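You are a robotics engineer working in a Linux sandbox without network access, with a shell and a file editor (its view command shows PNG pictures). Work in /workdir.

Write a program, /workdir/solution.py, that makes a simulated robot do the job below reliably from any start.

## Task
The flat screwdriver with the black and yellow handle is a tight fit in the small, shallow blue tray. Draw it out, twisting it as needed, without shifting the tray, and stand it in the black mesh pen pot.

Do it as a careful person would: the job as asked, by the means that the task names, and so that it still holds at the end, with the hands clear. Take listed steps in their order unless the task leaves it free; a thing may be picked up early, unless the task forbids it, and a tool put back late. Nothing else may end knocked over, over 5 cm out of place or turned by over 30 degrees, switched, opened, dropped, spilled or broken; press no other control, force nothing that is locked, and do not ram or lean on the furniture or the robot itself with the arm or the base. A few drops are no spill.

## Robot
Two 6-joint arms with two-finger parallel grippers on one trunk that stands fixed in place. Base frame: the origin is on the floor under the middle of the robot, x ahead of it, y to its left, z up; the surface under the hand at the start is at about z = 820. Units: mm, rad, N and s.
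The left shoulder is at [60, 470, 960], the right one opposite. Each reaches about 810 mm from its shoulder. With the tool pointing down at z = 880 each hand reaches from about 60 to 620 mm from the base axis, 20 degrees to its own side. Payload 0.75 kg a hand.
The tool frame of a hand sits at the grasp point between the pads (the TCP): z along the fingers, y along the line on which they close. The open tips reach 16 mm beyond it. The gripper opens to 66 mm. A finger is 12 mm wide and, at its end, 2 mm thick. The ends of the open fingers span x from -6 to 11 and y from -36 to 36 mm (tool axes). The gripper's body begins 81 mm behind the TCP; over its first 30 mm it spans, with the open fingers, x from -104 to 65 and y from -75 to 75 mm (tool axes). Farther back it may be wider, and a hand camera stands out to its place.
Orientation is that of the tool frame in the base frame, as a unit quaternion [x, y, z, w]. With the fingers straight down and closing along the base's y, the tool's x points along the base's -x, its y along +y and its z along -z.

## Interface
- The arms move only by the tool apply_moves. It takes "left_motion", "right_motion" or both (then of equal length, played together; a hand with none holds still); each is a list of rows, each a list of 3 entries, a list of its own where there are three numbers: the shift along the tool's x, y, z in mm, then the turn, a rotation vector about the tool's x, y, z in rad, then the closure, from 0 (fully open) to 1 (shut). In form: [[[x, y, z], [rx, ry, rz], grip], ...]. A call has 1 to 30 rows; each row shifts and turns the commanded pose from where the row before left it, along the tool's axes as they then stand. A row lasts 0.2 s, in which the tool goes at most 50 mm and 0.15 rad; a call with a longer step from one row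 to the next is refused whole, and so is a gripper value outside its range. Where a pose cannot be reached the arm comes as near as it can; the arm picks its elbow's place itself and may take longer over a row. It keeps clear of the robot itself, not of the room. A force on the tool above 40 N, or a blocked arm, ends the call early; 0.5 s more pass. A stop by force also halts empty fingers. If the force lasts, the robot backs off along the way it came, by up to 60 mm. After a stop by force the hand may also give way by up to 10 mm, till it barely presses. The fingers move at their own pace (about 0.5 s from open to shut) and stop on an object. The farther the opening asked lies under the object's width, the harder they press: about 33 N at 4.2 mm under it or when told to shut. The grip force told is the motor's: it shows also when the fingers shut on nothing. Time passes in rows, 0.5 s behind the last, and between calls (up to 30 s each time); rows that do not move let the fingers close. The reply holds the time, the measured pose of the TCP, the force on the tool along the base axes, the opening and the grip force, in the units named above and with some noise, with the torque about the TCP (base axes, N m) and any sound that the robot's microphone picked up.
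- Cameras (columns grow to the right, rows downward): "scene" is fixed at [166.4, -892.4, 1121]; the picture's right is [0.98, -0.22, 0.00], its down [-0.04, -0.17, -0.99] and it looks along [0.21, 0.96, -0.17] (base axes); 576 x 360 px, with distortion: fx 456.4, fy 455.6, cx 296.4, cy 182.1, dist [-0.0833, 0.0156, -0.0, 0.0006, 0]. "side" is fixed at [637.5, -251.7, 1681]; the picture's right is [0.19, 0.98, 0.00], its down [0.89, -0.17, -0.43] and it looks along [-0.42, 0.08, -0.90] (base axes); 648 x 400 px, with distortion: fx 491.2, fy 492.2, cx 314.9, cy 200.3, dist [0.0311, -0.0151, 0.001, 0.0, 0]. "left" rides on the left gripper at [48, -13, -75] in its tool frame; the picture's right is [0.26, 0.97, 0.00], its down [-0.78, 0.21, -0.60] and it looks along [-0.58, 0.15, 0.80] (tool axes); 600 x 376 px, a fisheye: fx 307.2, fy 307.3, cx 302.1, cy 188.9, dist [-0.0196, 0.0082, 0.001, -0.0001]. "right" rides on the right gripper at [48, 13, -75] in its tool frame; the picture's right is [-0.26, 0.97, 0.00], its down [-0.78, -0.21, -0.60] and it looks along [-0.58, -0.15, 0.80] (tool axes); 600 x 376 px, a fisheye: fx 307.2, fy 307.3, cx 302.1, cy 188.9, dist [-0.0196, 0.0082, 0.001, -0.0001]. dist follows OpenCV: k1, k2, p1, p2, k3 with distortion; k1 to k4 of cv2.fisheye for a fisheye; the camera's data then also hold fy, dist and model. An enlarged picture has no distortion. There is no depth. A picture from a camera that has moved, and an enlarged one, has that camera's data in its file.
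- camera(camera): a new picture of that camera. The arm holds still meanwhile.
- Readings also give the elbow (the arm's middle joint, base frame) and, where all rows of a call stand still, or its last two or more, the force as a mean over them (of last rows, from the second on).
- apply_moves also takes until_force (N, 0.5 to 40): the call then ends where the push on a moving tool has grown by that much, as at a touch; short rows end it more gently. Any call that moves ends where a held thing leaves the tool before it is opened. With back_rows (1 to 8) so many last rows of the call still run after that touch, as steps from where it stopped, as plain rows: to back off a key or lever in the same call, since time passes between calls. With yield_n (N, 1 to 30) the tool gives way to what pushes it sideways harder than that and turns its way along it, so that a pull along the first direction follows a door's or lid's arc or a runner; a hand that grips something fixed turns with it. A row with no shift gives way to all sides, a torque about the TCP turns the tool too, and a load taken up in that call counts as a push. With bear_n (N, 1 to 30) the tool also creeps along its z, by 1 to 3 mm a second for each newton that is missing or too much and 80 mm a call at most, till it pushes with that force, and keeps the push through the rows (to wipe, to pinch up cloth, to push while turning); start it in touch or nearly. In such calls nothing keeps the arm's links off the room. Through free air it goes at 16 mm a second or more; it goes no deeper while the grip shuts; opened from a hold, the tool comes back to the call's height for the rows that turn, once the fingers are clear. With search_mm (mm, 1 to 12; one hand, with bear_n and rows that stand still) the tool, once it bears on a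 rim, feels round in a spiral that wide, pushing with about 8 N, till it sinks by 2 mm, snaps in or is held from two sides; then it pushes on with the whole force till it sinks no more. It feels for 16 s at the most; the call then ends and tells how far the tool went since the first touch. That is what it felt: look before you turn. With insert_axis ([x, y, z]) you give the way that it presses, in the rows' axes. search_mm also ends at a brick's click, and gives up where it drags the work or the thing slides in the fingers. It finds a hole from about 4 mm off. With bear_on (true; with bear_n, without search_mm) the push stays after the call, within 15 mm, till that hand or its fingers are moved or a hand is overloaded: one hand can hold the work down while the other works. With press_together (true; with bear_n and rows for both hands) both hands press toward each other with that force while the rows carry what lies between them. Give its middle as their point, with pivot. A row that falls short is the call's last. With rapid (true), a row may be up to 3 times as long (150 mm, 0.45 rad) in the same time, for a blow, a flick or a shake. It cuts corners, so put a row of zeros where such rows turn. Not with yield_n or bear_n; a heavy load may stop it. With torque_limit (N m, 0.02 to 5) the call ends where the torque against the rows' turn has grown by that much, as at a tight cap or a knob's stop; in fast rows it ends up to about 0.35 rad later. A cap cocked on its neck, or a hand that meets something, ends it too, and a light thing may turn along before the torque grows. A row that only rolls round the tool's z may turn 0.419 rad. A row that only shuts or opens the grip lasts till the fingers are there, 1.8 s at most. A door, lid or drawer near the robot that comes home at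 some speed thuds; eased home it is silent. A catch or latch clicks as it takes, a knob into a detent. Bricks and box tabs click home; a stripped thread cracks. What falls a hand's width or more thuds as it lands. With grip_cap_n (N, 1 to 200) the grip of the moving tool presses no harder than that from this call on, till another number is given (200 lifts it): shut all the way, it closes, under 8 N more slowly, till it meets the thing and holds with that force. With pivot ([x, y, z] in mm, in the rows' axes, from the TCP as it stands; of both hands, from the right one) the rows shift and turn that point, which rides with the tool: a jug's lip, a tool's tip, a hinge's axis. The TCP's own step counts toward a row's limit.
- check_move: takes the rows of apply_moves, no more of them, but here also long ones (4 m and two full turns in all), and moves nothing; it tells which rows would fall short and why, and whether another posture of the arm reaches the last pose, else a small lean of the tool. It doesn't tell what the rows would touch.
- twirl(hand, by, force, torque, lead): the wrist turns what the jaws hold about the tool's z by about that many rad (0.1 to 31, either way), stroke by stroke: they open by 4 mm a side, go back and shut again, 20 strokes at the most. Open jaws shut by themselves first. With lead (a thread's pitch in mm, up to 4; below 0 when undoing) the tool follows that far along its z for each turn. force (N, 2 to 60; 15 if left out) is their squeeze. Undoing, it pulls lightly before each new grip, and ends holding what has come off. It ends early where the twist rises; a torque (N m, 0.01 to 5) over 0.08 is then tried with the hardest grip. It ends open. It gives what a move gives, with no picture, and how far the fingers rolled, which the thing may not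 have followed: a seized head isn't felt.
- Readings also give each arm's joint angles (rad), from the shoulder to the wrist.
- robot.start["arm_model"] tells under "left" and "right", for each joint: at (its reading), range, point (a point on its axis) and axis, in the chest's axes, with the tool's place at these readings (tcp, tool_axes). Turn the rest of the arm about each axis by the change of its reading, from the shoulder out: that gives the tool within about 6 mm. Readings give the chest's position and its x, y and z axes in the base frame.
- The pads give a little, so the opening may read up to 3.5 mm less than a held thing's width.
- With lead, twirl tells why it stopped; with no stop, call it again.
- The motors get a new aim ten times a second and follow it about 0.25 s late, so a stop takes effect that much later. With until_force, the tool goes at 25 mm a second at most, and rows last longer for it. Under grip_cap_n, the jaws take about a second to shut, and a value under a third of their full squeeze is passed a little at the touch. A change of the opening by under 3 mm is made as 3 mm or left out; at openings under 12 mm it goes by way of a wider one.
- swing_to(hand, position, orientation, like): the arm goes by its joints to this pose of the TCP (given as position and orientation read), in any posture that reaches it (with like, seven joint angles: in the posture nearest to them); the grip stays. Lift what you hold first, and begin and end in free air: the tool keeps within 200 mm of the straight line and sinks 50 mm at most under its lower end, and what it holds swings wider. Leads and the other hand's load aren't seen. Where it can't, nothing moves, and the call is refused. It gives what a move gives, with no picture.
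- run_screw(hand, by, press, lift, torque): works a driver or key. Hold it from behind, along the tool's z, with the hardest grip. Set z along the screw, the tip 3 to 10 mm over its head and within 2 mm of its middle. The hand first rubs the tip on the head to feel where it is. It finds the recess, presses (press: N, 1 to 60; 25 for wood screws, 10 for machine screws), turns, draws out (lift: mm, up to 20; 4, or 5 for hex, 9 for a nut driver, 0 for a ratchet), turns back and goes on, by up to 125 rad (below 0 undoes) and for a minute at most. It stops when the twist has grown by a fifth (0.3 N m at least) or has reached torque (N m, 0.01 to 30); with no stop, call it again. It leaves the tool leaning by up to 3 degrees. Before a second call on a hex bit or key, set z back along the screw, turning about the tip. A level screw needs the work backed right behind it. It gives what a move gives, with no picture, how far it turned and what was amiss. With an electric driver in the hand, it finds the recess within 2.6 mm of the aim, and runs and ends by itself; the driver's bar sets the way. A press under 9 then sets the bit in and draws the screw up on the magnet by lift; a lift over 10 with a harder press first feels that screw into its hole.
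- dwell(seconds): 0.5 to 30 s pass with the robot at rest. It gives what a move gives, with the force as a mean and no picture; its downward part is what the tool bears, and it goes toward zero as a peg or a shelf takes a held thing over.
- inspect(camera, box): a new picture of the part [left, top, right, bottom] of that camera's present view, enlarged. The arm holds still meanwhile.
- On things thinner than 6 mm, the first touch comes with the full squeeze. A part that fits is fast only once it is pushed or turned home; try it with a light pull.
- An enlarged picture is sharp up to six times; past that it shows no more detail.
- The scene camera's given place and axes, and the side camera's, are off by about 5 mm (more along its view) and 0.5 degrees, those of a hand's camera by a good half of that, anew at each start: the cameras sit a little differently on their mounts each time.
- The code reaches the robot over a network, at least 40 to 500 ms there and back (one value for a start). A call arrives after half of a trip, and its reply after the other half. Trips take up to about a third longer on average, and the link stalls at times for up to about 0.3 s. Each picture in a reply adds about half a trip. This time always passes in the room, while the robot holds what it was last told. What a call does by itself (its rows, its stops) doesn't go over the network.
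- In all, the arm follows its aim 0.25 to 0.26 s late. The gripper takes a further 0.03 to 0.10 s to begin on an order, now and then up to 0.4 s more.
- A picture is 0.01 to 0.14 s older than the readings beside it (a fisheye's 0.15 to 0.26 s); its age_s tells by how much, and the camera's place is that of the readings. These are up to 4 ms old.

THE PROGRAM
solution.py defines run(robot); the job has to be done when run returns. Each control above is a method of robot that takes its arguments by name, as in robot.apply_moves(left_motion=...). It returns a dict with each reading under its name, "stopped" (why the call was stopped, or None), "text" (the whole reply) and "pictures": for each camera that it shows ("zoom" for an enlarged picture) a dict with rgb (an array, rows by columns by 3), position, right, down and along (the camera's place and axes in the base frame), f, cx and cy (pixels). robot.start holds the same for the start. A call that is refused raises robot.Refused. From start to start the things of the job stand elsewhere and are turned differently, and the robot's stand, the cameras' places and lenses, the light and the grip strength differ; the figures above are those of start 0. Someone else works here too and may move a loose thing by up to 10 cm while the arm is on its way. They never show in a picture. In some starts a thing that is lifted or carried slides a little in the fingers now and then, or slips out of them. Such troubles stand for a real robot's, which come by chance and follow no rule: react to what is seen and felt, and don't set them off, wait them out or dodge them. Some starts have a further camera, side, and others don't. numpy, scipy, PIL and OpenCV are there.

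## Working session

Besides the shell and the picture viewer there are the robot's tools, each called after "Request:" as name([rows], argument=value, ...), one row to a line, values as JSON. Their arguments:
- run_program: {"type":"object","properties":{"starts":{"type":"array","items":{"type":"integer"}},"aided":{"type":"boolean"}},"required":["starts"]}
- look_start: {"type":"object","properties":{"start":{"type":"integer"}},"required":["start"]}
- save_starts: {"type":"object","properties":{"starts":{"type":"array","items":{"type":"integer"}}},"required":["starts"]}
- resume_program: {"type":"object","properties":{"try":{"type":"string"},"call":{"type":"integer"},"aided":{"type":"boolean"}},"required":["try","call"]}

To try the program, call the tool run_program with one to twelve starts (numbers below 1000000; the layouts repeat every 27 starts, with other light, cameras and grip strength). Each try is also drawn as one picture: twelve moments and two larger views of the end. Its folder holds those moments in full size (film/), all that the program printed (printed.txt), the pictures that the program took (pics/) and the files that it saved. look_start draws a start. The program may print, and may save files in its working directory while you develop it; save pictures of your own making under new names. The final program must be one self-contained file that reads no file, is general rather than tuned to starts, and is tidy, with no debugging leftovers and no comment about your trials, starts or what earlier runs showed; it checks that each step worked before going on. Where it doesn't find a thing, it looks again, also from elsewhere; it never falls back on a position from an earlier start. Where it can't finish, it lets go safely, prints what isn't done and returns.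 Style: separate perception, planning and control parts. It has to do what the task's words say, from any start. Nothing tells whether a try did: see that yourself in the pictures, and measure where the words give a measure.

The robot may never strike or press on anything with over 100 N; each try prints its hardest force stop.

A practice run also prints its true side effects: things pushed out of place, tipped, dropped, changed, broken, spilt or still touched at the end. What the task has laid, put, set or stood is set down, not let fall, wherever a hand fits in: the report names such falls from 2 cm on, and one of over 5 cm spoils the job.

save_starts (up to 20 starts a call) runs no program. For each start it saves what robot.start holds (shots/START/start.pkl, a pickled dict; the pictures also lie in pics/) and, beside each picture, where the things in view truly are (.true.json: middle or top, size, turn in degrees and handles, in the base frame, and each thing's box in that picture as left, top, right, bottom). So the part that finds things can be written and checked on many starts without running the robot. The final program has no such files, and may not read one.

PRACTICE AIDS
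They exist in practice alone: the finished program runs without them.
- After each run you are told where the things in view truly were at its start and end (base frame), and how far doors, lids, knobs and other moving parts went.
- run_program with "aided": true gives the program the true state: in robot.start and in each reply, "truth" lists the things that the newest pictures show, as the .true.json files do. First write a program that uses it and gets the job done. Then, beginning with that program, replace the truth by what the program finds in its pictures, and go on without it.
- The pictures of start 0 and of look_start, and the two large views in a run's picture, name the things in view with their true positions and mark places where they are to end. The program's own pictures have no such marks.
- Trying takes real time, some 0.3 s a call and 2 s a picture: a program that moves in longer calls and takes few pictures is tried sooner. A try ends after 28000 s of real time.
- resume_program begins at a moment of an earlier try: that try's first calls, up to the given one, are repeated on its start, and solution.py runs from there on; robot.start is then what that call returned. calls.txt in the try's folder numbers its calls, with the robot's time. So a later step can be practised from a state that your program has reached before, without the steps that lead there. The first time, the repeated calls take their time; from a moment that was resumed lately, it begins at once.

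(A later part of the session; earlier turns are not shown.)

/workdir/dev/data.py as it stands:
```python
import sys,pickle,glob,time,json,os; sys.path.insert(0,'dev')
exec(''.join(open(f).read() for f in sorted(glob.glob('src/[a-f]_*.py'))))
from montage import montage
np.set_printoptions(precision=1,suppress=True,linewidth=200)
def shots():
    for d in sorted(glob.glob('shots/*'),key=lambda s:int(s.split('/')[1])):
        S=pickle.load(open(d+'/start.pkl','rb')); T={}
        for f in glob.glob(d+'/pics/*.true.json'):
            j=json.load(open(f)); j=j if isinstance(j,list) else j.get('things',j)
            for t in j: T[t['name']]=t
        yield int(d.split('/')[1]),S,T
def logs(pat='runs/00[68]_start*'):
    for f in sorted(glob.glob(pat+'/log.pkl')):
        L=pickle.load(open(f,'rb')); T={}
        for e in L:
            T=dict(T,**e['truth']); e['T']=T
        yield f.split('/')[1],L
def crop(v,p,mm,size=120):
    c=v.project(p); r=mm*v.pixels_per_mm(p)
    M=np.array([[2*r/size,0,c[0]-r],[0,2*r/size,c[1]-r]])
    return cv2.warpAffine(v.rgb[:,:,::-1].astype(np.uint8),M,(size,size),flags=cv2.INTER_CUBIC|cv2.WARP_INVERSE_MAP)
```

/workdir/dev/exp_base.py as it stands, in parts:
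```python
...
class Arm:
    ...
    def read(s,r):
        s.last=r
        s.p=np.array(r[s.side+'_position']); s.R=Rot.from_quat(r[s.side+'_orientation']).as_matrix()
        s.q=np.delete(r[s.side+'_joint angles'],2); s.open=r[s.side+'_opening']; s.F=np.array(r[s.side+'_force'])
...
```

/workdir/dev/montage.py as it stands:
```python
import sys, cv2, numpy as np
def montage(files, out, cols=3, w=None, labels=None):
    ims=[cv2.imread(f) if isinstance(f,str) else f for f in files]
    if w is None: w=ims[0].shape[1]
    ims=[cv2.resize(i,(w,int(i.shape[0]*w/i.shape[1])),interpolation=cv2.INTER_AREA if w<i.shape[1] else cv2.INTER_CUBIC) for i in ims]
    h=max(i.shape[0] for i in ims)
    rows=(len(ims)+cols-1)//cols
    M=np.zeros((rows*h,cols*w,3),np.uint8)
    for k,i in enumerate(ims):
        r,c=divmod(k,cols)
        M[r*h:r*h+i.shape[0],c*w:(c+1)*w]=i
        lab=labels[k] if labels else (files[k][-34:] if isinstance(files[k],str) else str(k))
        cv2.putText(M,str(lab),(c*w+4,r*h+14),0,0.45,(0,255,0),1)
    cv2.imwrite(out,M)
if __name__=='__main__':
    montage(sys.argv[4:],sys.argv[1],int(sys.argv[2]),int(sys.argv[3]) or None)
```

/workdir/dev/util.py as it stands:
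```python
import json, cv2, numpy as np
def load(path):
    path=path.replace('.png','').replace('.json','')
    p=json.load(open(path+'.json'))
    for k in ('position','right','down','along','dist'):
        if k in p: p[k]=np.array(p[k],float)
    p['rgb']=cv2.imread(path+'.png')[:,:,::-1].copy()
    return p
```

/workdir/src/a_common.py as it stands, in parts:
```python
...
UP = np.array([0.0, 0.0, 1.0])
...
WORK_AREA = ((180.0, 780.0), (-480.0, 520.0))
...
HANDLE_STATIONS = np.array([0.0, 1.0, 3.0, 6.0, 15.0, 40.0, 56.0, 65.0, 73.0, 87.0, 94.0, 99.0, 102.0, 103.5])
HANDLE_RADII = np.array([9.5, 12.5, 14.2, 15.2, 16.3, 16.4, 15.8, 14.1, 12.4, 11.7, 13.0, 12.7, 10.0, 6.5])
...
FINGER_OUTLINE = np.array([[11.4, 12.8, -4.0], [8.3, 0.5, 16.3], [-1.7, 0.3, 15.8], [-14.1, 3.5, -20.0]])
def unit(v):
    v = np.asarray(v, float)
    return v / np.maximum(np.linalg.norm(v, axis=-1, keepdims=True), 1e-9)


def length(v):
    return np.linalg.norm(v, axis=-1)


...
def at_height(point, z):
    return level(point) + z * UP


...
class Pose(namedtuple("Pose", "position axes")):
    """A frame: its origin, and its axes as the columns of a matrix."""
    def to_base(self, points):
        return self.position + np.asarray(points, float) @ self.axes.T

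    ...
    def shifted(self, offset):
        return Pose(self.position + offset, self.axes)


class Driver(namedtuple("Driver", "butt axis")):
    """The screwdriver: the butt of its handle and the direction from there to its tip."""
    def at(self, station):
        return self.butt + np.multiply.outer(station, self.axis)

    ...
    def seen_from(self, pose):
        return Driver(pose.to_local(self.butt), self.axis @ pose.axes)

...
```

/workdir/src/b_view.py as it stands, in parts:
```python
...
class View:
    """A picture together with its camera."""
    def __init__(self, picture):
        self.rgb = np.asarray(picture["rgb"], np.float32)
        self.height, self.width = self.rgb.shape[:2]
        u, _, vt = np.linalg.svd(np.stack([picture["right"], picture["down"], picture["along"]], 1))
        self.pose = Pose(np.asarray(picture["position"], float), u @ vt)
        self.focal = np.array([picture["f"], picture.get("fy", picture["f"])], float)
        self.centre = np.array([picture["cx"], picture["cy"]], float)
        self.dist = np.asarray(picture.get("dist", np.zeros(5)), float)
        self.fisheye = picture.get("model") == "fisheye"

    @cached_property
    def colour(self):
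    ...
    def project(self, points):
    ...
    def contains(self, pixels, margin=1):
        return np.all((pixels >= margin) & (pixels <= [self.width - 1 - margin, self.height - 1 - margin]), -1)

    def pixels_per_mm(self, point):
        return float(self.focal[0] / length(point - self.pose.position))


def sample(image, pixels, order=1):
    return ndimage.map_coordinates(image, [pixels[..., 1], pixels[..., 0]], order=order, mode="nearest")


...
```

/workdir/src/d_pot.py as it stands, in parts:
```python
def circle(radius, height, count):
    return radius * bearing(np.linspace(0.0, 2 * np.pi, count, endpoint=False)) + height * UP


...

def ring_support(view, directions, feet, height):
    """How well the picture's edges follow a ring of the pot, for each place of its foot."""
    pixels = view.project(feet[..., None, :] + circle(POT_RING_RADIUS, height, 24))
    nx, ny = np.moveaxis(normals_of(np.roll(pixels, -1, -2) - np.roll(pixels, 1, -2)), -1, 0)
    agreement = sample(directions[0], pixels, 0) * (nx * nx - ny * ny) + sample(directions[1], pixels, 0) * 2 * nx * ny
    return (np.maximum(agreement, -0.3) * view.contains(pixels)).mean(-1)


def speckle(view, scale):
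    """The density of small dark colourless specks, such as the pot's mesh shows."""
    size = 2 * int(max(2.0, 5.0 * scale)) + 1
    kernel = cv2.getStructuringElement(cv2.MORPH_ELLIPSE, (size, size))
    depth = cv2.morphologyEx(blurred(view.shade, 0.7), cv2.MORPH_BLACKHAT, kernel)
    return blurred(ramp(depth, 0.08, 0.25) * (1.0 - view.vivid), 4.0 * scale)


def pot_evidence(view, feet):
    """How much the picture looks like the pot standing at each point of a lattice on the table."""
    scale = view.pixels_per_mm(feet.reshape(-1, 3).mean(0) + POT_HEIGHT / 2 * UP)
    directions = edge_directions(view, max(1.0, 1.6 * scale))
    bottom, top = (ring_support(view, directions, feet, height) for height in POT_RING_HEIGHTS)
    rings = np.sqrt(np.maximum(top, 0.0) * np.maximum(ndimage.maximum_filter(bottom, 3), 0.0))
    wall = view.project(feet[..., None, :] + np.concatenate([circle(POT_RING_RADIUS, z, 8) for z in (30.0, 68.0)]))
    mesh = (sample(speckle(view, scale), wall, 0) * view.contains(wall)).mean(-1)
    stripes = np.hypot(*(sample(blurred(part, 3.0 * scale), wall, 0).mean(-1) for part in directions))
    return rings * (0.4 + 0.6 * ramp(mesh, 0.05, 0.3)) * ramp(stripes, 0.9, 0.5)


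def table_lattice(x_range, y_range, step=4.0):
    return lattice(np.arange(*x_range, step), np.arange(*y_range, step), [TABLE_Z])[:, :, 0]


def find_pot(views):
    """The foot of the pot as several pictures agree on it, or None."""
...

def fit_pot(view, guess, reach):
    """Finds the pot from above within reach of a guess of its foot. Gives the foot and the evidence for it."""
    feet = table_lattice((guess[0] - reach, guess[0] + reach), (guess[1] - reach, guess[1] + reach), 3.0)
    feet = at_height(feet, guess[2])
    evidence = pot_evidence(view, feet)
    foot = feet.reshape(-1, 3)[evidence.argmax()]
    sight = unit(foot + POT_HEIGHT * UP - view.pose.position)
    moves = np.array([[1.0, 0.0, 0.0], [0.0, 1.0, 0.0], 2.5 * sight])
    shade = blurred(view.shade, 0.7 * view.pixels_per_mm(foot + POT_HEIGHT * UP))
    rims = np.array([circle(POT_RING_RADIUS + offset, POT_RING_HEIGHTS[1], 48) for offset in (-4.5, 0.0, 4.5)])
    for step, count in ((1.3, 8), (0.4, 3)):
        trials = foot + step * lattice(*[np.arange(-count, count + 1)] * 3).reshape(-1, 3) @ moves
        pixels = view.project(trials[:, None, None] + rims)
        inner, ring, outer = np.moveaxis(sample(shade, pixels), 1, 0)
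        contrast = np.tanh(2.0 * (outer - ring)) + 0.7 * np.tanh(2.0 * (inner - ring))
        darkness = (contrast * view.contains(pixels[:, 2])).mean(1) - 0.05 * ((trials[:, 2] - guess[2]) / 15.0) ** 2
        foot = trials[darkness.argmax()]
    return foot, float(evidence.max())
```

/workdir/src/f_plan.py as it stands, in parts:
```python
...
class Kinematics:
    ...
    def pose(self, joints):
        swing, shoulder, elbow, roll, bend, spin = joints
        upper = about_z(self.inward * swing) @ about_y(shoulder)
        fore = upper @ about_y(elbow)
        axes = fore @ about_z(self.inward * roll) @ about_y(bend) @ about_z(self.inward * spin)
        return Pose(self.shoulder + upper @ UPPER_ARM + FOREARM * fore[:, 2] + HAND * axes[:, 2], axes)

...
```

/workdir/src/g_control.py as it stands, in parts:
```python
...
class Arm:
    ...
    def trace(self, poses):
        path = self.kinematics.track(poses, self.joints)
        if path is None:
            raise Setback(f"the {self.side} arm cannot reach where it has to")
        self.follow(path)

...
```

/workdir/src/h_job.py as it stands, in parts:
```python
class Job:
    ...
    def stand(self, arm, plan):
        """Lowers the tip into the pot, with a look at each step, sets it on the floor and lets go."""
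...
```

```bash
cd /workdir; for d in runs/01[012]_start*; do echo "$d | pot: $(grep fit_pot $d/trace.txt | awk '{print $NF}' | tr '\n' ' ') | along $(grep along $d/trace.txt | awk '{print $NF}' | tr '\n' ' ') | touch $(grep touch $d/trace.txt | cut -c9- | tr '\n' ' ') | inpot $(grep in_pot $d/trace.txt | awk '{print $NF}' | tr '\n' ' ')"; echo "      held $(grep 'held s' $d/trace.txt | sed -E 's/.*held s ([0-9.]+) .*\[ *[-0-9.]+ +([-0-9.]+) *\] open.*/\1\/\2/' | tr '\n' ' ')  $(grep -c follow_hint $d/trace.txt) hints"; done
```

```text
runs/010_start0 | pot: 0.64 0.65 0.68 0.69  | along 0.73  | touch True [ 1.9 -0.4  2.6]  | inpot 0.87 
      held 52.6/19. 51.9/19.1 52.1/19.2 53.5/20.3 53.5/20.2 53.3/20.2 52.9/20.2   0 hints
runs/010_start12 | pot: 0.8 0.77 0.7 0.79  | along 0.65 0.18  | touch True [-1.2  0.4  3. ] True [ 0.9 -0.7 -1.6]  | inpot 0.0 0.73 
      held 51.7/19. 51.5/19.1 51.6/19.1 51.9/19.3 52.0/19.2 52.3/19.5 52.1/19.5 52.0/19.4 53.4/19.9 52.8/19.7 53.1/19.8 53.0/19.7   0 hints
runs/011_start1 | pot: 0.25 0.26 0.38 0.27  | along 0.68  | touch True [1.7 1.3 2.8]  | inpot 
      held 53.1/20.4 53.3/20.2 53.6/20.5 53.4/23.2 59.1/26.7 68.0/34.1 78.2/35.9   0 hints
runs/011_start14 | pot: 0.61 0.63 0.65 0.78  | along 0.72 0.48  | touch True [ 1.2  0.1 -0.8] True [ 1.7  0.8 -3. ]  | inpot 0.86 
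      held 51.0/19.2 50.7/18.8 51.4/19.2 50.6/19.5 50.8/19.8 50.7/19.8 50.5/19.9 50.4/19.3 50.7/20.7 50.2/20.5 50.1/20.3 50.5/20.2   0 hints
runs/011_start17 | pot: 0.67 0.51 0.7 0.71  | along 0.76 0.0  | touch True [-0.1  0.2 -0.8] True [-0.2 -0.4 -2.9]  | inpot 0.85 
      held 53.4/19.4 52.8/19.1 53.4/19.3 53.4/19.7 53.3/19.7 51.9/19.8 51.3/19.6 51.1/19.3 52.0/19.9 51.6/19.9 51.7/19.5 51.8/19.6   0 hints
runs/011_start2 | pot: 0.68 0.69 0.69 0.72  | along 0.65 0.19  | touch True [-0.1 -1.7 -1. ] True [1.2 0.3 1.5]  | inpot 0.57 
      held 51.4/19.2 51.2/19.3 51.1/19.4 51.0/19.4 51.0/19.8 54.7/19.4 56.5/19.9 56.5/19.8 56.5/20. 57.5/21.8 56.6/21.6 56.9/21.5 56.3/21.2   1 hints
runs/011_start4 | pot: 0.61 0.76 0.74 0.76  | along 0.67  | touch True [ 4.  -1.9  0.5]  | inpot 0.0 0.89 
      held 53.1/20.1 53.3/20. 53.3/20.2 53.3/20.1 53.4/20.1 53.9/20.1 53.9/20.2   0 hints
runs/011_start7 | pot: 0.66 0.7 0.7 0.67  | along 0.69  | touch True [-0.6  0.9 -2.6]  | inpot 0.0 0.83 
      held 52.5/19.9 52.5/19.8 52.6/19.9 52.1/20.6 52.4/20.7 52.4/20.6 52.5/20.3   0 hints
runs/012_start10 | pot: 0.7 0.61 0.71 0.72  | along 0.71  | touch True [ 0.1  0.9 -2.5]  | inpot 0.81 
      held 51.1/19.2 51.4/19.2 51.5/19.3 51.6/24. 51.6/24.1 50.9/23.8 50.6/23.6   0 hints
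runs/012_start11 | pot: 0.68 0.72 0.71 0.69 0.76  | along 0.75 0.57  | touch True [1.6 1.3 1.8] True [0.5 1.1 0.1]  | inpot 0.0 0.67 
      held 55.1/20.5 55.1/20.3 55.1/20.3 54.7/20.4 55.1/20.5 51.0/20.3 50.3/20.3 50.8/20.2 50.7/21. 50.9/20.9 50.9/20.8 50.8/20.8 50.6/20.7   0 hints
runs/012_start13 | pot: 0.45 0.49 0.71 0.7  | along 0.73 0.21  | touch True [ 1.9  0.2 -0.7] True [ 0.6 -0.1 -2.2]  | inpot 0.84 
      held 52.7/19.2 52.6/18.8 52.4/18.9 52.2/18.9 52.3/19.7 51.6/20.5 51.3/20.1 51.0/19.8 51.3/20.9 51.7/20.6 51.4/20.4 51.3/20.4   0 hints
runs/012_start15 | pot: 0.77 0.7 0.68 0.76  | along 0.72  | touch True [-0.2 -0.4 -3.5]  | inpot 0.75 
      held 49.7/19.3 50.1/19. 49.7/19. 51.4/19.9 51.4/19.9 51.2/19.8 51.2/19.8   0 hints
runs/012_start16 | pot: 0.63 0.62 0.76 0.7  | along 0.67  | touch True [ 0.4 -0.2  0.4]  | inpot 0.0 0.86 
      held 53.8/19.4 53.6/19.5 53.5/19.8 57.5/23.1 56.9/23.1 57.1/23. 56.6/23.   0 hints
runs/012_start19 | pot: 0.55 0.7 0.65 0.68  | along 0.69  | touch True [0.2 0.4 2.1]  | inpot 0.79 
      held 53.2/19.5 53.1/18.9 53.2/18.9 53.3/19.6 53.4/19.5 54.0/19.7 54.0/19.6   0 hints
runs/012_start21 | pot: 0.48 0.69 0.72 0.78  | along 0.65 0.0  | touch True [1.4 0.8 1.4] True [ 1.7 -0.2 -1.3]  | inpot 0.0 0.83 
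      held 52.0/19.9 51.5/19.8 51.9/20.1 51.9/20.1 52.0/20.2 55.2/19.5 54.5/19.1 54.0/19. 54.8/19.7 55.0/19.8 54.4/19.4 54.6/19.3   0 hints
runs/012_start22 | pot: 0.79 0.8 0.73 0.77  | along 0.68 0.0  | touch True [ 1.5 -1.2  0.6] True [ 0.4 -0.4 -5.3]  | inpot 0.0 0.76 
      held 51.6/19.4 51.6/19.2 51.5/19.3 52.0/19.6 51.9/19.4 50.5/19.1 50.3/19.1 50.0/19.1 51.3/19.7 51.2/19.5 50.8/19.6 51.1/19.5   0 hints
runs/012_start23 | pot: 0.53 0.73 0.7 0.71  | along 0.63  | touch True [ 0.4  1.  -2.2]  | inpot 0.0 0.86 
      held 51.9/19.9 52.1/19.8 52.3/19.9 53.3/20.7 53.5/20.8 53.1/20.5 53.4/20.6   0 hints
runs/012_start5 | pot: 0.59 0.71 0.7 0.79  | along 0.74 0.47  | touch True [ 0.9 -0.9 -3.7] True [ 0.9  0.8 -0.4]  | inpot 0.0 0.68 
      held 51.3/19.6 51.3/19. 51.4/19.3 51.9/19.8 51.7/19.6 53.0/19.2 52.9/19.1 52.7/19.1 53.6/19.7 53.7/19.6 53.5/19.5 53.4/19.2   0 hints
runs/012_start6 | pot: 0.69 0.79 0.64 0.6  | along 0.68  | touch True [ 0.7  0.9 -2.7]  | inpot 0.0 0.84 
      held 53.4/19.6 53.5/19.6 53.6/19.7 52.8/19.8 53.0/19.9 53.6/20.1 53.3/20.1   0 hints
runs/012_start9 | pot: 0.62 0.54 0.74 0.68 0.77  | along 0.71  | touch True [-0.1 -0.3 -1.5]  | inpot 0.0 0.79 
      held 55.3/20.1 55.1/19.4 55.6/20.1 56.2/20.4 56.0/20.5 56.0/20.6 56.3/20.2 55.0/19.1   0 hints
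```

```bash
cd /workdir; cat > dev/inhand.py <<'EOF'
exec(open('dev/data.py').read())
from util import load
import re
def stand_looks(pat='runs/01[0-9]_start*'):
    """(run, picture path, stage index, held text) of the looks in stand()."""
    for d in sorted(glob.glob(pat)):
        if not os.path.exists(d+'/trace.txt'): continue
        pics=[p for p in sorted(glob.glob(d+'/pics/*.png')) if re.search(r'_(left|right)\.png',p) and '/000_' not in p]
        lines=open(d+'/trace.txt').read().split('\n'); k=None; first=False
        for l in lines:
            num=lambda s:np.array([float(x) for x in re.findall(r'-?\d+\.?\d*',s)])
            if l.startswith('== stand'): first=0
            if l.startswith('  look'): n=num(l); k=int(n[0]); off=n[1:4]; nominal=n[4:7]
            if l.startswith('  fit '): drv=num(l)
            if l.startswith('  held'): op=num(l)[-1]
            if l.startswith('  fit_pot'):
                yield dict(run=d,path=pics[k],idx=first,off=off,nominal=nominal,open=op,drv=drv,pot=num(l)); first+=1
if __name__=='__main__':
    L=[e for e in stand_looks() if e['idx']==0]
    montage([e['path'] for e in L],'pics/m.png',5,400,[e['run'][5:]+' %.2f'%e['pot'][3] for e in L])
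EOF
python3 dev/inhand.py
```

```text
(no output)
```

View /workdir/pics/m.png

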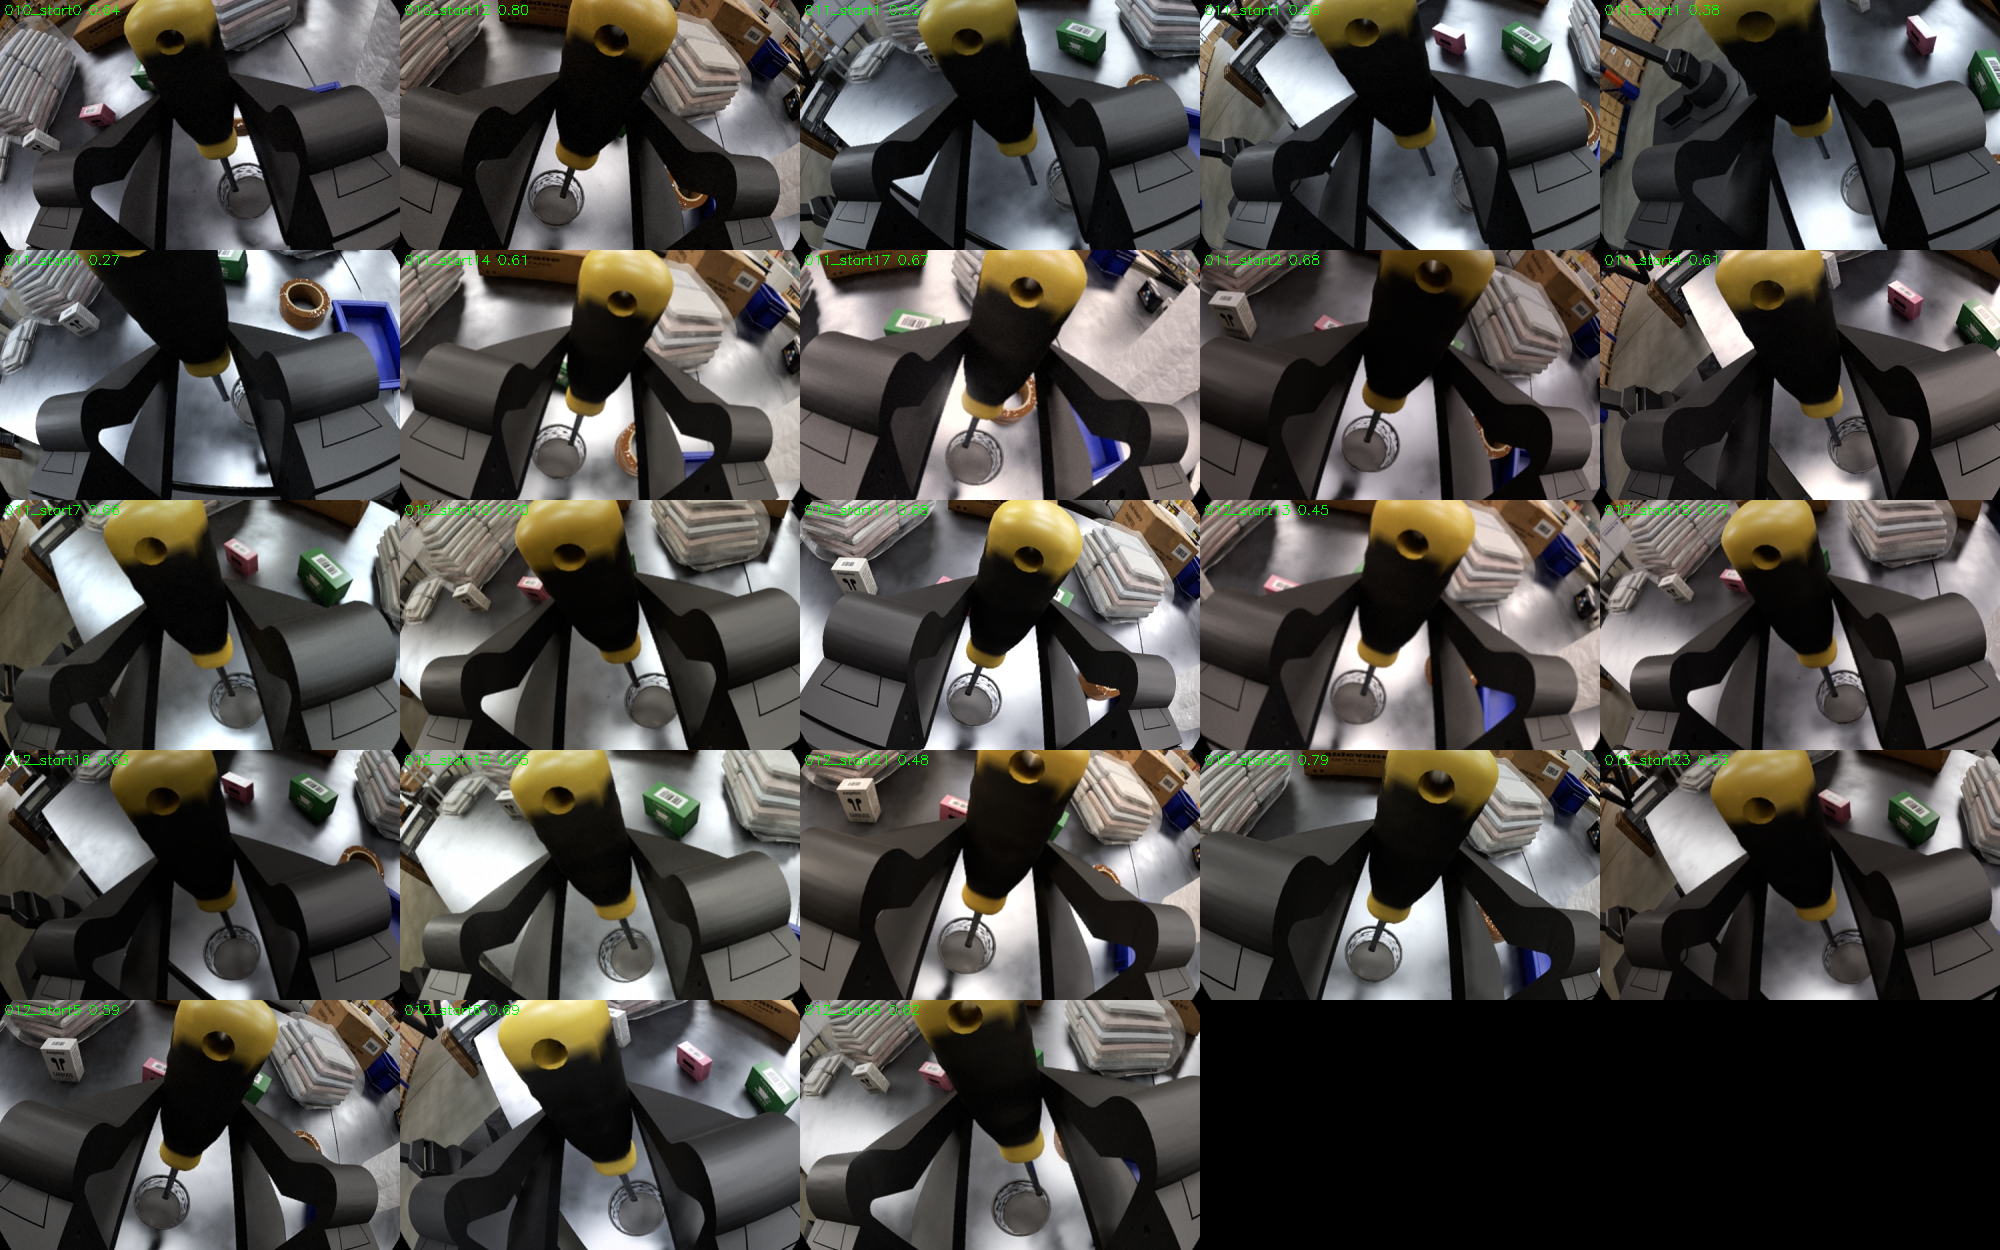

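```bash
cd /workdir; cp -r src dev/src_v1; python3 - <<'EOF'
import re
def sub(path, old, new):
    s=open(path).read(); assert s.count(old)==1,(path,old,s.count(old)); open(path,'w').write(s.replace(old,new))
sub('src/b_view.py','''        self.fisheye = picture.get("model") == "fisheye"
''','''        self.fisheye = picture.get("model") == "fisheye"
        self.unhidden = np.ones((self.height, self.width), np.uint8)
''')
sub('src/b_view.py','''    def pixels_per_mm(self, point):''','''    def shows(self, pixels):
        return self.contains(pixels) & (sample(self.unhidden, pixels, 0) > 0)

    def pixels_per_mm(self, point):''')
s=open('src/b_view.py').read()
s=s.rstrip('\n')+'''


def gap_between_fingers(view, tool, opening, held):
    """A mask of what a hand camera shows of the table between the shut fingers, past the handle."""
    end, heel = FINGER_OUTLINE[2:] + [0.0, opening / 2 - 0.7, 0.0]
    edge = end + np.linspace(0.0, 2.2, 8)[:, None] * (heel - end)
    outline = view.project(tool.to_base(np.vstack([edge, edge[::-1] * [1.0, -1.0, 1.0]])))
    mask = cv2.fillPoly(np.zeros_like(view.unhidden), [np.int32(outline)], 1)
    for point, radius in zip(tool.to_base(held.at(HANDLE_STATIONS)), HANDLE_RADII):
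        cv2.circle(mask, np.int32(view.project(point)).tolist(), int(radius * view.pixels_per_mm(point)), 0, -1)
    return mask


'''
open('src/b_view.py','w').write(s)
sub('src/d_pot.py','''def ring_support(''','''def mean_where_shown(view, pixels, values):
    """The mean of values along a ring of pixels; it falls off where more than a third of the ring is hidden."""
    shown = view.shows(pixels)
    return (values * shown).sum(-1) / np.maximum(shown.sum(-1), shown.shape[-1] * 2 / 3)


def ring_support(''')
sub('src/d_pot.py','''    return (np.maximum(agreement, -0.3) * view.contains(pixels)).mean(-1)''','''    return mean_where_shown(view, pixels, np.maximum(agreement, -0.3))''')
sub('src/d_pot.py','''    mesh = (sample(speckle(view, scale), wall, 0) * view.contains(wall)).mean(-1)''','''    mesh = mean_where_shown(view, wall, sample(speckle(view, scale), wall, 0))''')
s=open('src/d_pot.py').read()
s=s[:s.index('def fit_pot')]+'''def fit_pot(view, guess, reach):
    """Finds the pot from above within reach of a guess of its foot. Gives the foot and the evidence for it."""
    feet = table_lattice((guess[0] - reach, guess[0] + reach), (guess[1] - reach, guess[1] + reach), 2.5)
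    evidence = pot_evidence(view, feet).ravel()
    feet = feet.reshape(-1, 3)
    weights = np.maximum(evidence - 0.7 * evidence.max(), 1e-9) * (length(feet - feet[evidence.argmax()]) < 12.0)
    return np.average(feet, 0, weights), float(evidence.max())


'''
open('src/d_pot.py','w').write(s)
EOF
cat > dev/t5.py <<'EOF'
exec(open('dev/inhand.py').read().split("if __name__")[0])
def rebuild(e):
    v=View(load(e['path'])); side=1 if 'right' in e['path'] else -1
    al=unit([-0.58,-0.15*side,0.80]); r=unit([-0.26*side,0.97,0]); d=np.cross(al,r)
    al=unit(np.array([-48,-13*side,67.]));  r=unit(np.cross(al,[0,0,1.])); r=r*np.sign(r[1]); d=np.cross(al,r)
    axes=v.pose.axes@np.stack([r,d,al],1).T
    tool=Pose(v.pose.position-axes@e['nominal'],axes)
    v.pose=v.pose.shifted(axes@e['off'])
    m,(h,s)=e['drv'][:3],np.radians(e['drv'][3:5]); ax=np.array([np.cos(h)*np.cos(s),np.sin(h)*np.cos(s),np.sin(s)])
    held=Driver(m-50*ax,ax).seen_from(tool)
    return v,tool,held
ims=[];labs=[]
for e in stand_looks():
    v,tool,held=rebuild(e)
    v.unhidden=gap_between_fingers(v,tool,e['open'],held)
    guess=at_height(tool.to_base(held.tip),820)
    t=time.time(); foot,ev=fit_pot(v,guess,110.0 if e['idx']<2 else 25); t=time.time()-t
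    feet=table_lattice((guess[0]-130,guess[0]+130),(guess[1]-130,guess[1]+130),3.0); E=pot_evidence(v,feet)
    false=E[length(feet-foot)>30].max()
    print(e['run'][5:],e['idx'],'ev %.2f old %.2f false %.2f'%(ev,e['pot'][3],false),'diff',(foot-e['pot'][:3]),'t %.2f'%t)
    if (e['idx']==0 and len(ims)<12):
        im=v.rgb[:,:,::-1].astype(np.uint8).copy(); im[...,2]=np.where(v.unhidden>0,im[...,2],np.minimum(im[...,2].astype(int)+70,255))
        for z in (4,94):
            for p in v.project(foot+circle(38.2,z,24)): cv2.circle(im,np.int32(p).tolist(),1,(0,255,0),-1)
        ims.append(im); labs.append(e['run'][5:]+' %.2f'%ev)
montage(ims,'pics/m.png',3,600,labs)
EOF
python3 dev/t5.py
```

```text
010_start0 0 ev 0.61 old 0.64 false 0.26 diff [  2.8  -0.9 -12.5] t 0.25
010_start0 1 ev 0.65 old 0.65 false 0.17 diff [  4.1   0.9 -13.7] t 0.18
010_start0 2 ev 0.71 old 0.68 false 0.29 diff [ 0.7 -2.3 -6.4] t 0.06
010_start0 3 ev 0.75 old 0.69 false 0.24 diff [-0.1 -0.5 -3.2] t 0.06
010_start12 0 ev 0.80 old 0.80 false 0.24 diff [ 0.7 -0.5 -3.2] t 0.15
010_start12 1 ev 0.79 old 0.77 false 0.21 diff [ 0.4 -0.4 -4.2] t 0.16
010_start12 2 ev 0.76 old 0.70 false 0.22 diff [-1.9 -0.6 -2. ] t 0.06
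010_start12 3 ev 0.83 old 0.79 false 0.26 diff [-1.8 -0.9 -1. ] t 0.06
011_start1 0 ev 0.37 old 0.25 false 0.17 diff [ 4.1  2.3 -4.1] t 0.23
011_start1 0 ev 0.22 old 0.26 false 0.13 diff [-46.  -26.2  -3.9] t 0.21
011_start1 0 ev 0.57 old 0.38 false 0.12 diff [-2.4  0.6  1. ] t 0.23
011_start1 0 ev 0.32 old 0.27 false 0.26 diff [104.2 -17.1  -3.5] t 0.23
011_start14 0 ev 0.61 old 0.61 false 0.25 diff [ 1.3 -0.3 -8.7] t 0.20
011_start14 1 ev 0.62 old 0.63 false 0.19 diff [ 1.1 -2.  -5.2] t 0.21
011_start14 2 ev 0.70 old 0.65 false 0.19 diff [-1.2 -1.7 -2.2] t 0.07
011_start14 3 ev 0.86 old 0.78 false 0.29 diff [-1.6 -0.4 -1.2] t 0.08
011_start17 0 ev 0.68 old 0.67 false 0.23 diff [-0.9 -1.5 -3.2] t 0.20
011_start17 1 ev 0.51 old 0.51 false 0.18 diff [ 0.4 -0.5 -1. ] t 0.15
011_start17 2 ev 0.76 old 0.70 false 0.21 diff [-1.7 -0.2  1. ] t 0.05
011_start17 3 ev 0.77 old 0.71 false 0.20 diff [-2.3 -1.7 -2.2] t 0.06
011_start2 0 ev 0.69 old 0.68 false 0.20 diff [  4.1   1.5 -13.7] t 0.15
011_start2 1 ev 0.70 old 0.69 false 0.17 diff [ 1.3  2.3 -8.6] t 0.16
011_start2 2 ev 0.72 old 0.69 false 0.23 diff [ 1.   1.7 -4.5] t 0.06
011_start2 3 ev 0.79 old 0.72 false 0.26 diff [-0.  -0.5 -5.5] t 0.06
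011_start4 0 ev 0.73 old 0.61 false 0.13 diff [-1.5 -0.  -3.5] t 0.16
011_start4 1 ev 0.77 old 0.76 false 0.22 diff [ 1.2 -1.4 -2. ] t 0.17
011_start4 2 ev 0.79 old 0.74 false 0.22 diff [ 0.5 -1.3 -3.2] t 0.08
011_start4 3 ev 0.84 old 0.76 false 0.26 diff [-1.4 -0.5 -3.2] t 0.09
011_start7 0 ev 0.62 old 0.66 false 0.18 diff [-2.1  0.5 -1.2] t 0.23
011_start7 1 ev 0.70 old 0.70 false 0.16 diff [-1.7  0.5  0.2] t 0.25
011_start7 2 ev 0.78 old 0.70 false 0.23 diff [-1.7  0.3  0. ] t 0.06
011_start7 3 ev 0.80 old 0.67 false 0.25 diff [-3.   0.2 -2.2] t 0.06
012_start10 0 ev 0.68 old 0.70 false 0.23 diff [-0.8  0.6  1. ] t 0.16
012_start10 1 ev 0.60 old 0.61 false 0.18 diff [ 0.9  0.2 -6.4] t 0.16
012_start10 2 ev 0.77 old 0.71 false 0.23 diff [-0.9 -0.1 -2.2] t 0.06
012_start10 3 ev 0.83 old 0.72 false 0.24 diff [-1.4  1.1 -1. ] t 0.08
012_start11 0 ev 0.68 old 0.68 false 0.18 diff [ 2.9 -0.9 -9.6] t 0.20
012_start11 1 ev 0.74 old 0.72 false 0.17 diff [ 0.7 -1.5 -2. ] t 0.21
012_start11 2 ev 0.76 old 0.71 false 0.18 diff [-2.3  3.3 18.3] t 0.06
012_start11 3 ev 0.78 old 0.69 false 0.20 diff [-0.4 -2.7 -0. ] t 0.06
012_start11 4 ev 0.84 old 0.76 false 0.24 diff [-0.6 -2.9 -1.2] t 0.06
012_start13 0 ev 0.44 old 0.45 false 0.23 diff [ 3.1 -0.5 -5.4] t 0.22
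012_start13 1 ev 0.50 old 0.49 false 0.19 diff [ 1.3 -1.7 -5.4] t 0.20
012_start13 2 ev 0.79 old 0.71 false 0.26 diff [0.2 1.2 0. ] t 0.07
012_start13 3 ev 0.76 old 0.70 false 0.25 diff [0.2 0.5 1. ] t 0.06
012_start15 0 ev 0.77 old 0.77 false 0.25 diff [ 0.4  0.5 -2.2] t 0.16
012_start15 1 ev 0.73 old 0.70 false 0.19 diff [ 1.4  1.1 -5.4] t 0.16
012_start15 2 ev 0.77 old 0.68 false 0.19 diff [-2.2 -0.5  2.2] t 0.07
012_start15 3 ev 0.79 old 0.76 false 0.22 diff [-1.4  0.1  2. ] t 0.08
012_start16 0 ev 0.65 old 0.63 false 0.22 diff [ 0.1  1.  -5.4] t 0.17
012_start16 1 ev 0.64 old 0.62 false 0.16 diff [-3.3  2.1 -3.2] t 0.16
012_start16 2 ev 0.79 old 0.76 false 0.30 diff [-0.   0.4 -3.2] t 0.06
012_start16 3 ev 0.80 old 0.70 false 0.29 diff [0.8 0.2 8.4] t 0.06
012_start19 0 ev 0.56 old 0.55 false 0.17 diff [ 1.4  2.2 -8.6] t 0.15
012_start19 1 ev 0.70 old 0.70 false 0.17 diff [ 0.3  2.7 -8.6] t 0.15
012_start19 2 ev 0.70 old 0.65 false 0.20 diff [-2.   1.5 -6.4] t 0.05
012_start19 3 ev 0.75 old 0.68 false 0.27 diff [-1.1  2.7 -5.5] t 0.06
012_start21 0 ev 0.50 old 0.48 false 0.25 diff [ 3.   0.4 -8.6] t 0.16
012_start21 1 ev 0.68 old 0.69 false 0.27 diff [ 1.5 -0.3 -6.4] t 0.16
012_start21 2 ev 0.76 old 0.72 false 0.27 diff [ 1.1  0.7 -6.5] t 0.06
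012_start21 3 ev 0.86 old 0.78 false 0.24 diff [ 1.   0.3 -2.2] t 0.06
012_start22 0 ev 0.77 old 0.79 false 0.14 diff [-0.5 -2.5 -2.2] t 0.16
012_start22 1 ev 0.81 old 0.80 false 0.17 diff [-0.8 -1.7  1. ] t 0.16
012_start22 2 ev 0.78 old 0.73 false 0.22 diff [-2.6 -1.5  6.5] t 0.06
012_start22 3 ev 0.84 old 0.77 false 0.28 diff [-1.1 -2.7 -0.2] t 0.06
012_start23 0 ev 0.60 old 0.53 false 0.21 diff [-2.3  0.4  1.2] t 0.16
012_start23 1 ev 0.74 old 0.73 false 0.13 diff [-0.6  0.   2. ] t 0.17
012_start23 2 ev 0.75 old 0.70 false 0.17 diff [ 1.7 -2.1 13.9] t 0.06
012_start23 3 ev 0.80 old 0.71 false 0.27 diff [-2.8  0.4 -0. ] t 0.06
012_start5 0 ev 0.59 old 0.59 false 0.21 diff [ 0.3 -1.1 -4.2] t 0.16
012_start5 1 ev 0.73 old 0.71 false 0.19 diff [-0.8  0.4 -4.2] t 0.17
012_start5 2 ev 0.76 old 0.70 false 0.23 diff [-0.5 -0.7 -3.5] t 0.06
012_start5 3 ev 0.86 old 0.79 false 0.21 diff [-0.4 -0.7 -2.2] t 0.06
012_start6 0 ev 0.70 old 0.69 false 0.15 diff [-0.3  0.  -3.2] t 0.19
012_start6 1 ev 0.80 old 0.79 false 0.17 diff [-0.5 -0.6  1. ] t 0.17
012_start6 2 ev 0.72 old 0.64 false 0.15 diff [ 2.6 -1.4 13.9] t 0.05
012_start6 3 ev 0.67 old 0.60 false 0.32 diff [-1.1 -0.7  2.2] t 0.06
012_start9 0 ev 0.63 old 0.62 false 0.17 diff [-0.5  2.9 -6.4] t 0.16
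012_start9 1 ev 0.54 old 0.54 false 0.19 diff [ 0.4  1.  -5.4] t 0.16
012_start9 2 ev 0.72 old 0.74 false 0.20 diff [-0.7  0.8 -4.4] t 0.06
012_start9 3 ev 0.72 old 0.68 false 0.21 diff [-0.9  1.7 -4.2] t 0.06
012_start9 4 ev 0.85 old 0.77 false 0.29 diff [-0.5  2.2 -3.2] t 0.08
```

View /workdir/pics/m.png

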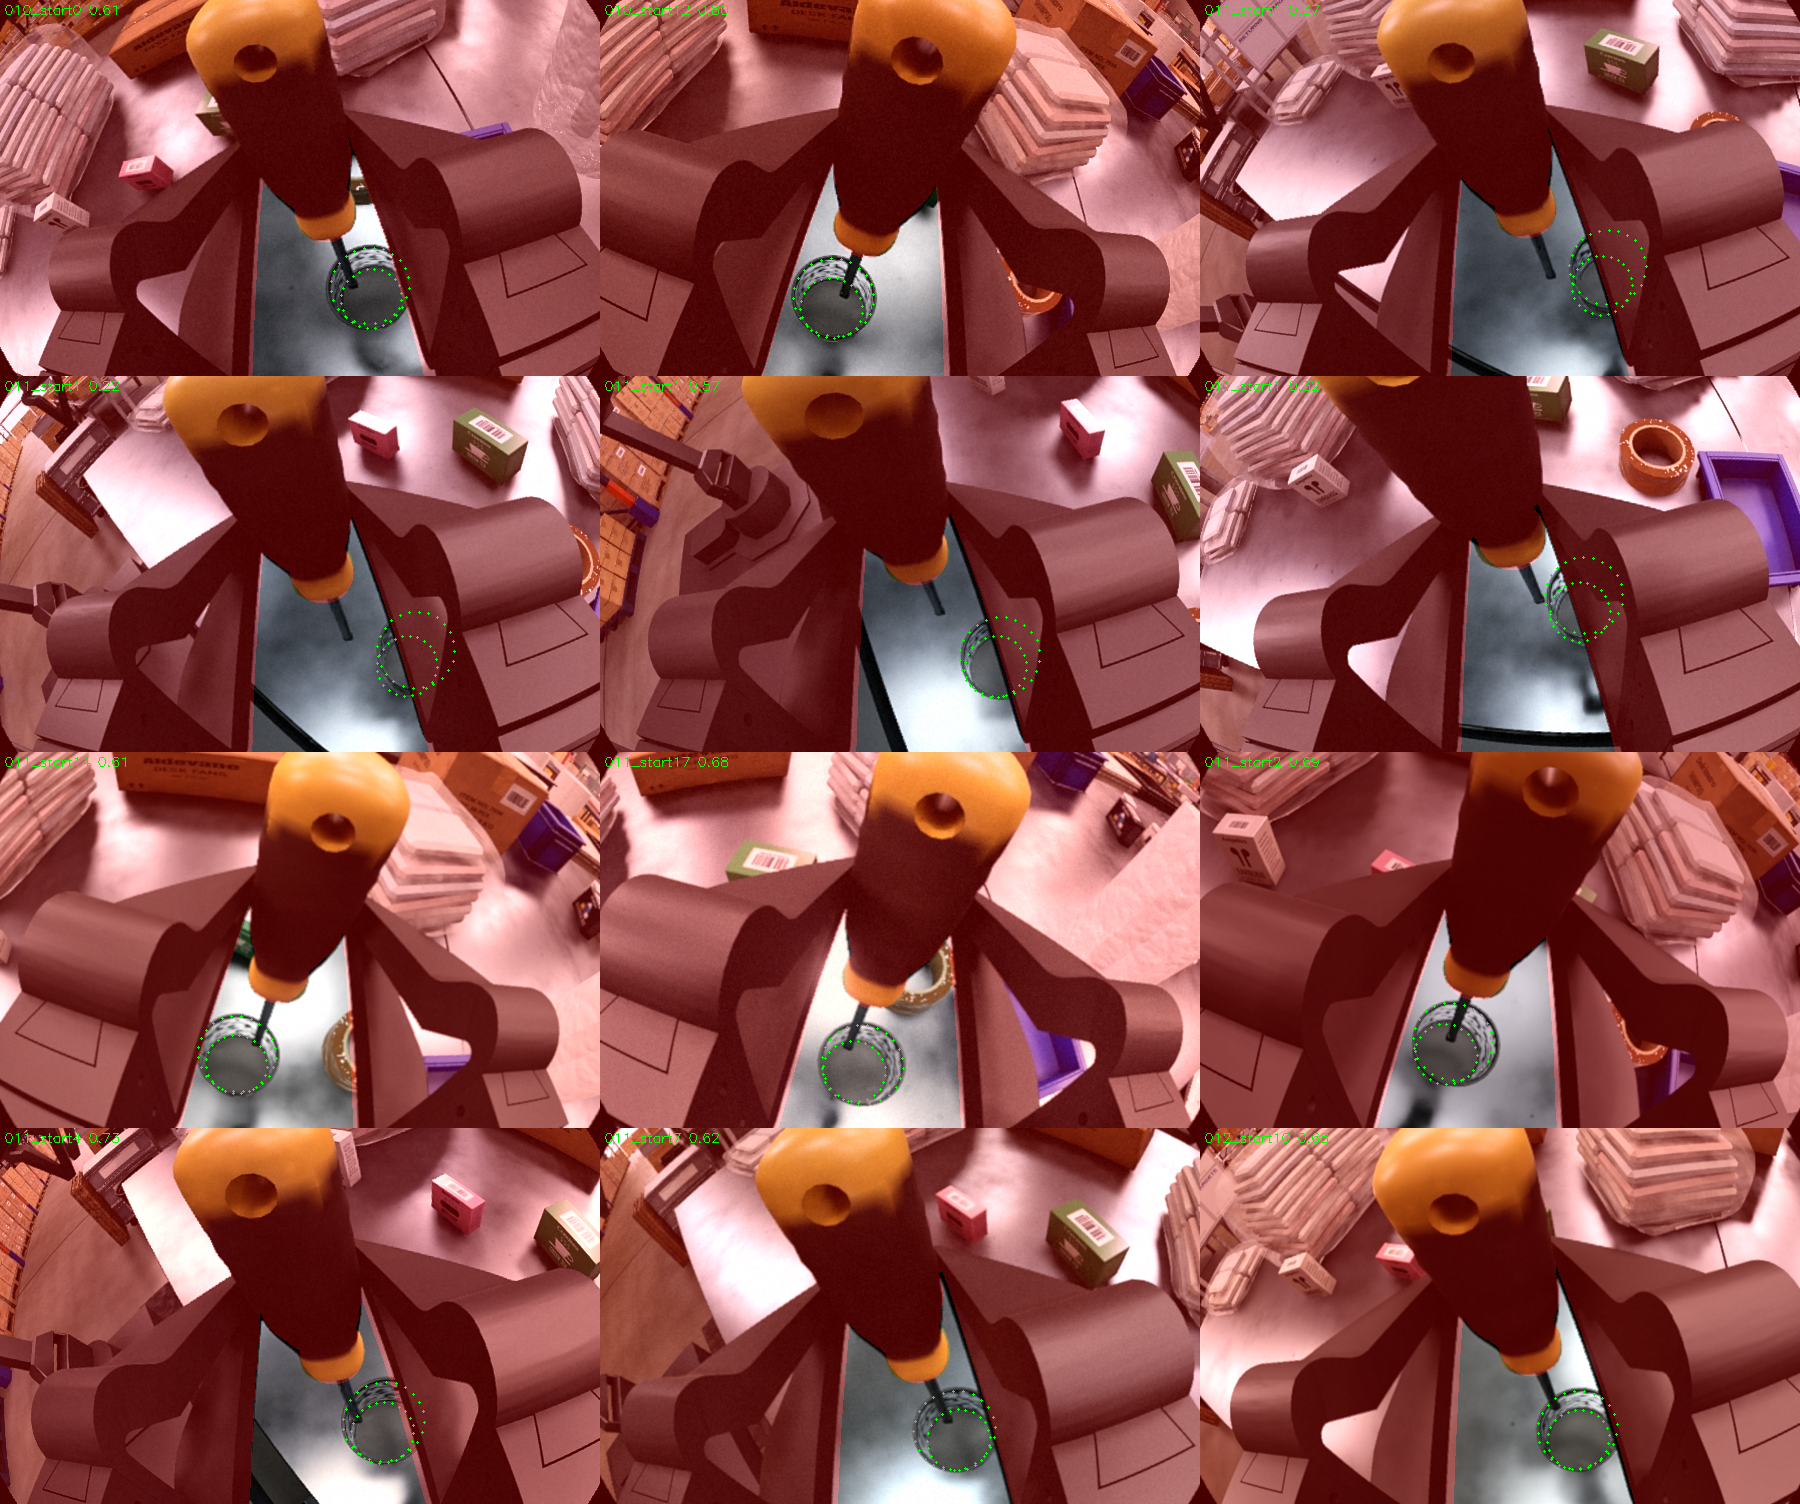

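```bash
cd /workdir; cat > dev/t6.py <<'EOF'
exec(open('dev/t5.py').read().split("ims=[]")[0])
rows=[]
for e in stand_looks():
    if e['run'].endswith('start1'): continue
    v,tool,held=rebuild(e)
    v.unhidden=gap_between_fingers(v,tool,e['open'],held)
    guess=at_height(e['pot'][:3],820)
    feet=table_lattice((guess[0]-120,guess[0]+120),(guess[1]-120,guess[1]+120),3.0)
    r=[]
    for dz in (-10,0,8,16,26):
        E=pot_evidence(v,feet+dz*UP); near=length(feet-guess)<25
        r.append((E[near].max(),E[~near].max()))
    rows.append((e['idx'],np.array(r)))
np.set_printoptions(precision=2)
for idx in (0,1,2,3):
    R=np.array([r for i,r in rows if i==idx])
    print(idx,'min true',R[:,:,0].min(0),'mean',R[:,:,0].mean(0),'max false',R[:,:,1].max(0),'best-of min',R[:,[1,3],0].max(1).min())
EOF
python3 dev/t6.py
```

```text
0 min true [0.37 0.44 0.5  0.55 0.58] mean [0.58 0.65 0.69 0.72 0.73] max false [0.32 0.27 0.26 0.25 0.25] best-of min 0.5525926330750199
1 min true [0.42 0.51 0.58 0.64 0.64] mean [0.59 0.68 0.75 0.77 0.77] max false [0.25 0.28 0.26 0.28 0.28] best-of min 0.6412604431248751
2 min true [0.55 0.68 0.71 0.7  0.61] mean [0.69 0.75 0.77 0.77 0.71] max false [0.36 0.39 0.42 0.38 0.33] best-of min 0.7159109879813809
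3 min true [0.65 0.67 0.65 0.59 0.56] mean [0.74 0.79 0.8  0.75 0.65] max false [0.38 0.38 0.39 0.42 0.43] best-of min 0.674473829186785
```

```bash
cd /workdir; cat > dev/t6.py <<'EOF'
exec(open('dev/t5.py').read().split("ims=[]")[0])
rows=[]
RS=(38.2,39,40,41)
for e in stand_looks():
    if e['run'].endswith('start1'): continue
    v,tool,held=rebuild(e)
    v.unhidden=gap_between_fingers(v,tool,e['open'],held)
    guess=at_height(e['pot'][:3],820)
    feet=table_lattice((guess[0]-120,guess[0]+120),(guess[1]-120,guess[1]+120),3.0)
    r=[]
    for POT_RING_RADIUS in RS:
        E=pot_evidence(v,feet); near=length(feet-guess)<25
        r.append((E[near].max(),E[~near].max()))
    rows.append((e['idx'],np.array(r)))
np.set_printoptions(precision=2)
for idx in (0,1,2,3):
    R=np.array([r for i,r in rows if i==idx])
    print(idx,'min true',R[:,:,0].min(0),'mean',R[:,:,0].mean(0),'max false',R[:,:,1].max(0))
feet=table_lattice(*WORK_AREA)
res={}
for n,S,T in shots():
    pot=at_height(T['pen pot']['middle'] if 'pen pot' in T else T['desk pen pot']['top'],820)
    views={k:View(p) for k,p in S['pictures'].items()}
    if 'side' not in views: print(n,'no side')
    for POT_RING_RADIUS in (38.2,40):
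        for k,v in views.items():
            E=pot_evidence(v,feet); near=length(feet-pot)<45
            res.setdefault((k,POT_RING_RADIUS),[]).append((E[near].max(),E[~near].max()))
        p=find_pot(list(views.values())); q=find_pot([v for k,v in views.items() if k!='side'])
        res.setdefault(('all',POT_RING_RADIUS),[]).append((-1 if p is None else length(p-pot),-1 if q is None else length(q-pot)))
for k in sorted(res):
    R=np.array(res[k]); print(k,'true',np.percentile(R[:,0],[0,10,30,50,90,100]),'false',np.percentile(R[:,1],[0,10,50,90,100]))
print(np.array(res[('all',40)]).T.round())
EOF
python3 dev/t6.py
```

```text
0 min true [0.44 0.5  0.57 0.59] mean [0.65 0.69 0.72 0.74] max false [0.27 0.26 0.25 0.25]
1 min true [0.51 0.56 0.6  0.62] mean [0.68 0.71 0.75 0.77] max false [0.28 0.27 0.27 0.26]
2 min true [0.68 0.71 0.72 0.7 ] mean [0.75 0.77 0.78 0.78] max false [0.39 0.38 0.38 0.37]
3 min true [0.67 0.67 0.66 0.63] mean [0.79 0.8  0.8  0.78] max false [0.38 0.39 0.38 0.41]Traceback (most recent call last):
  File "/workdir/dev/t6.py", line 22, in <module>
    pot=at_height(T['pen pot']['middle'] if 'pen pot' in T else T['desk pen pot']['top'],820)
                  ~~~~~~~~~~~~^^^^^^^^^^
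KeyError: 'middle'
```

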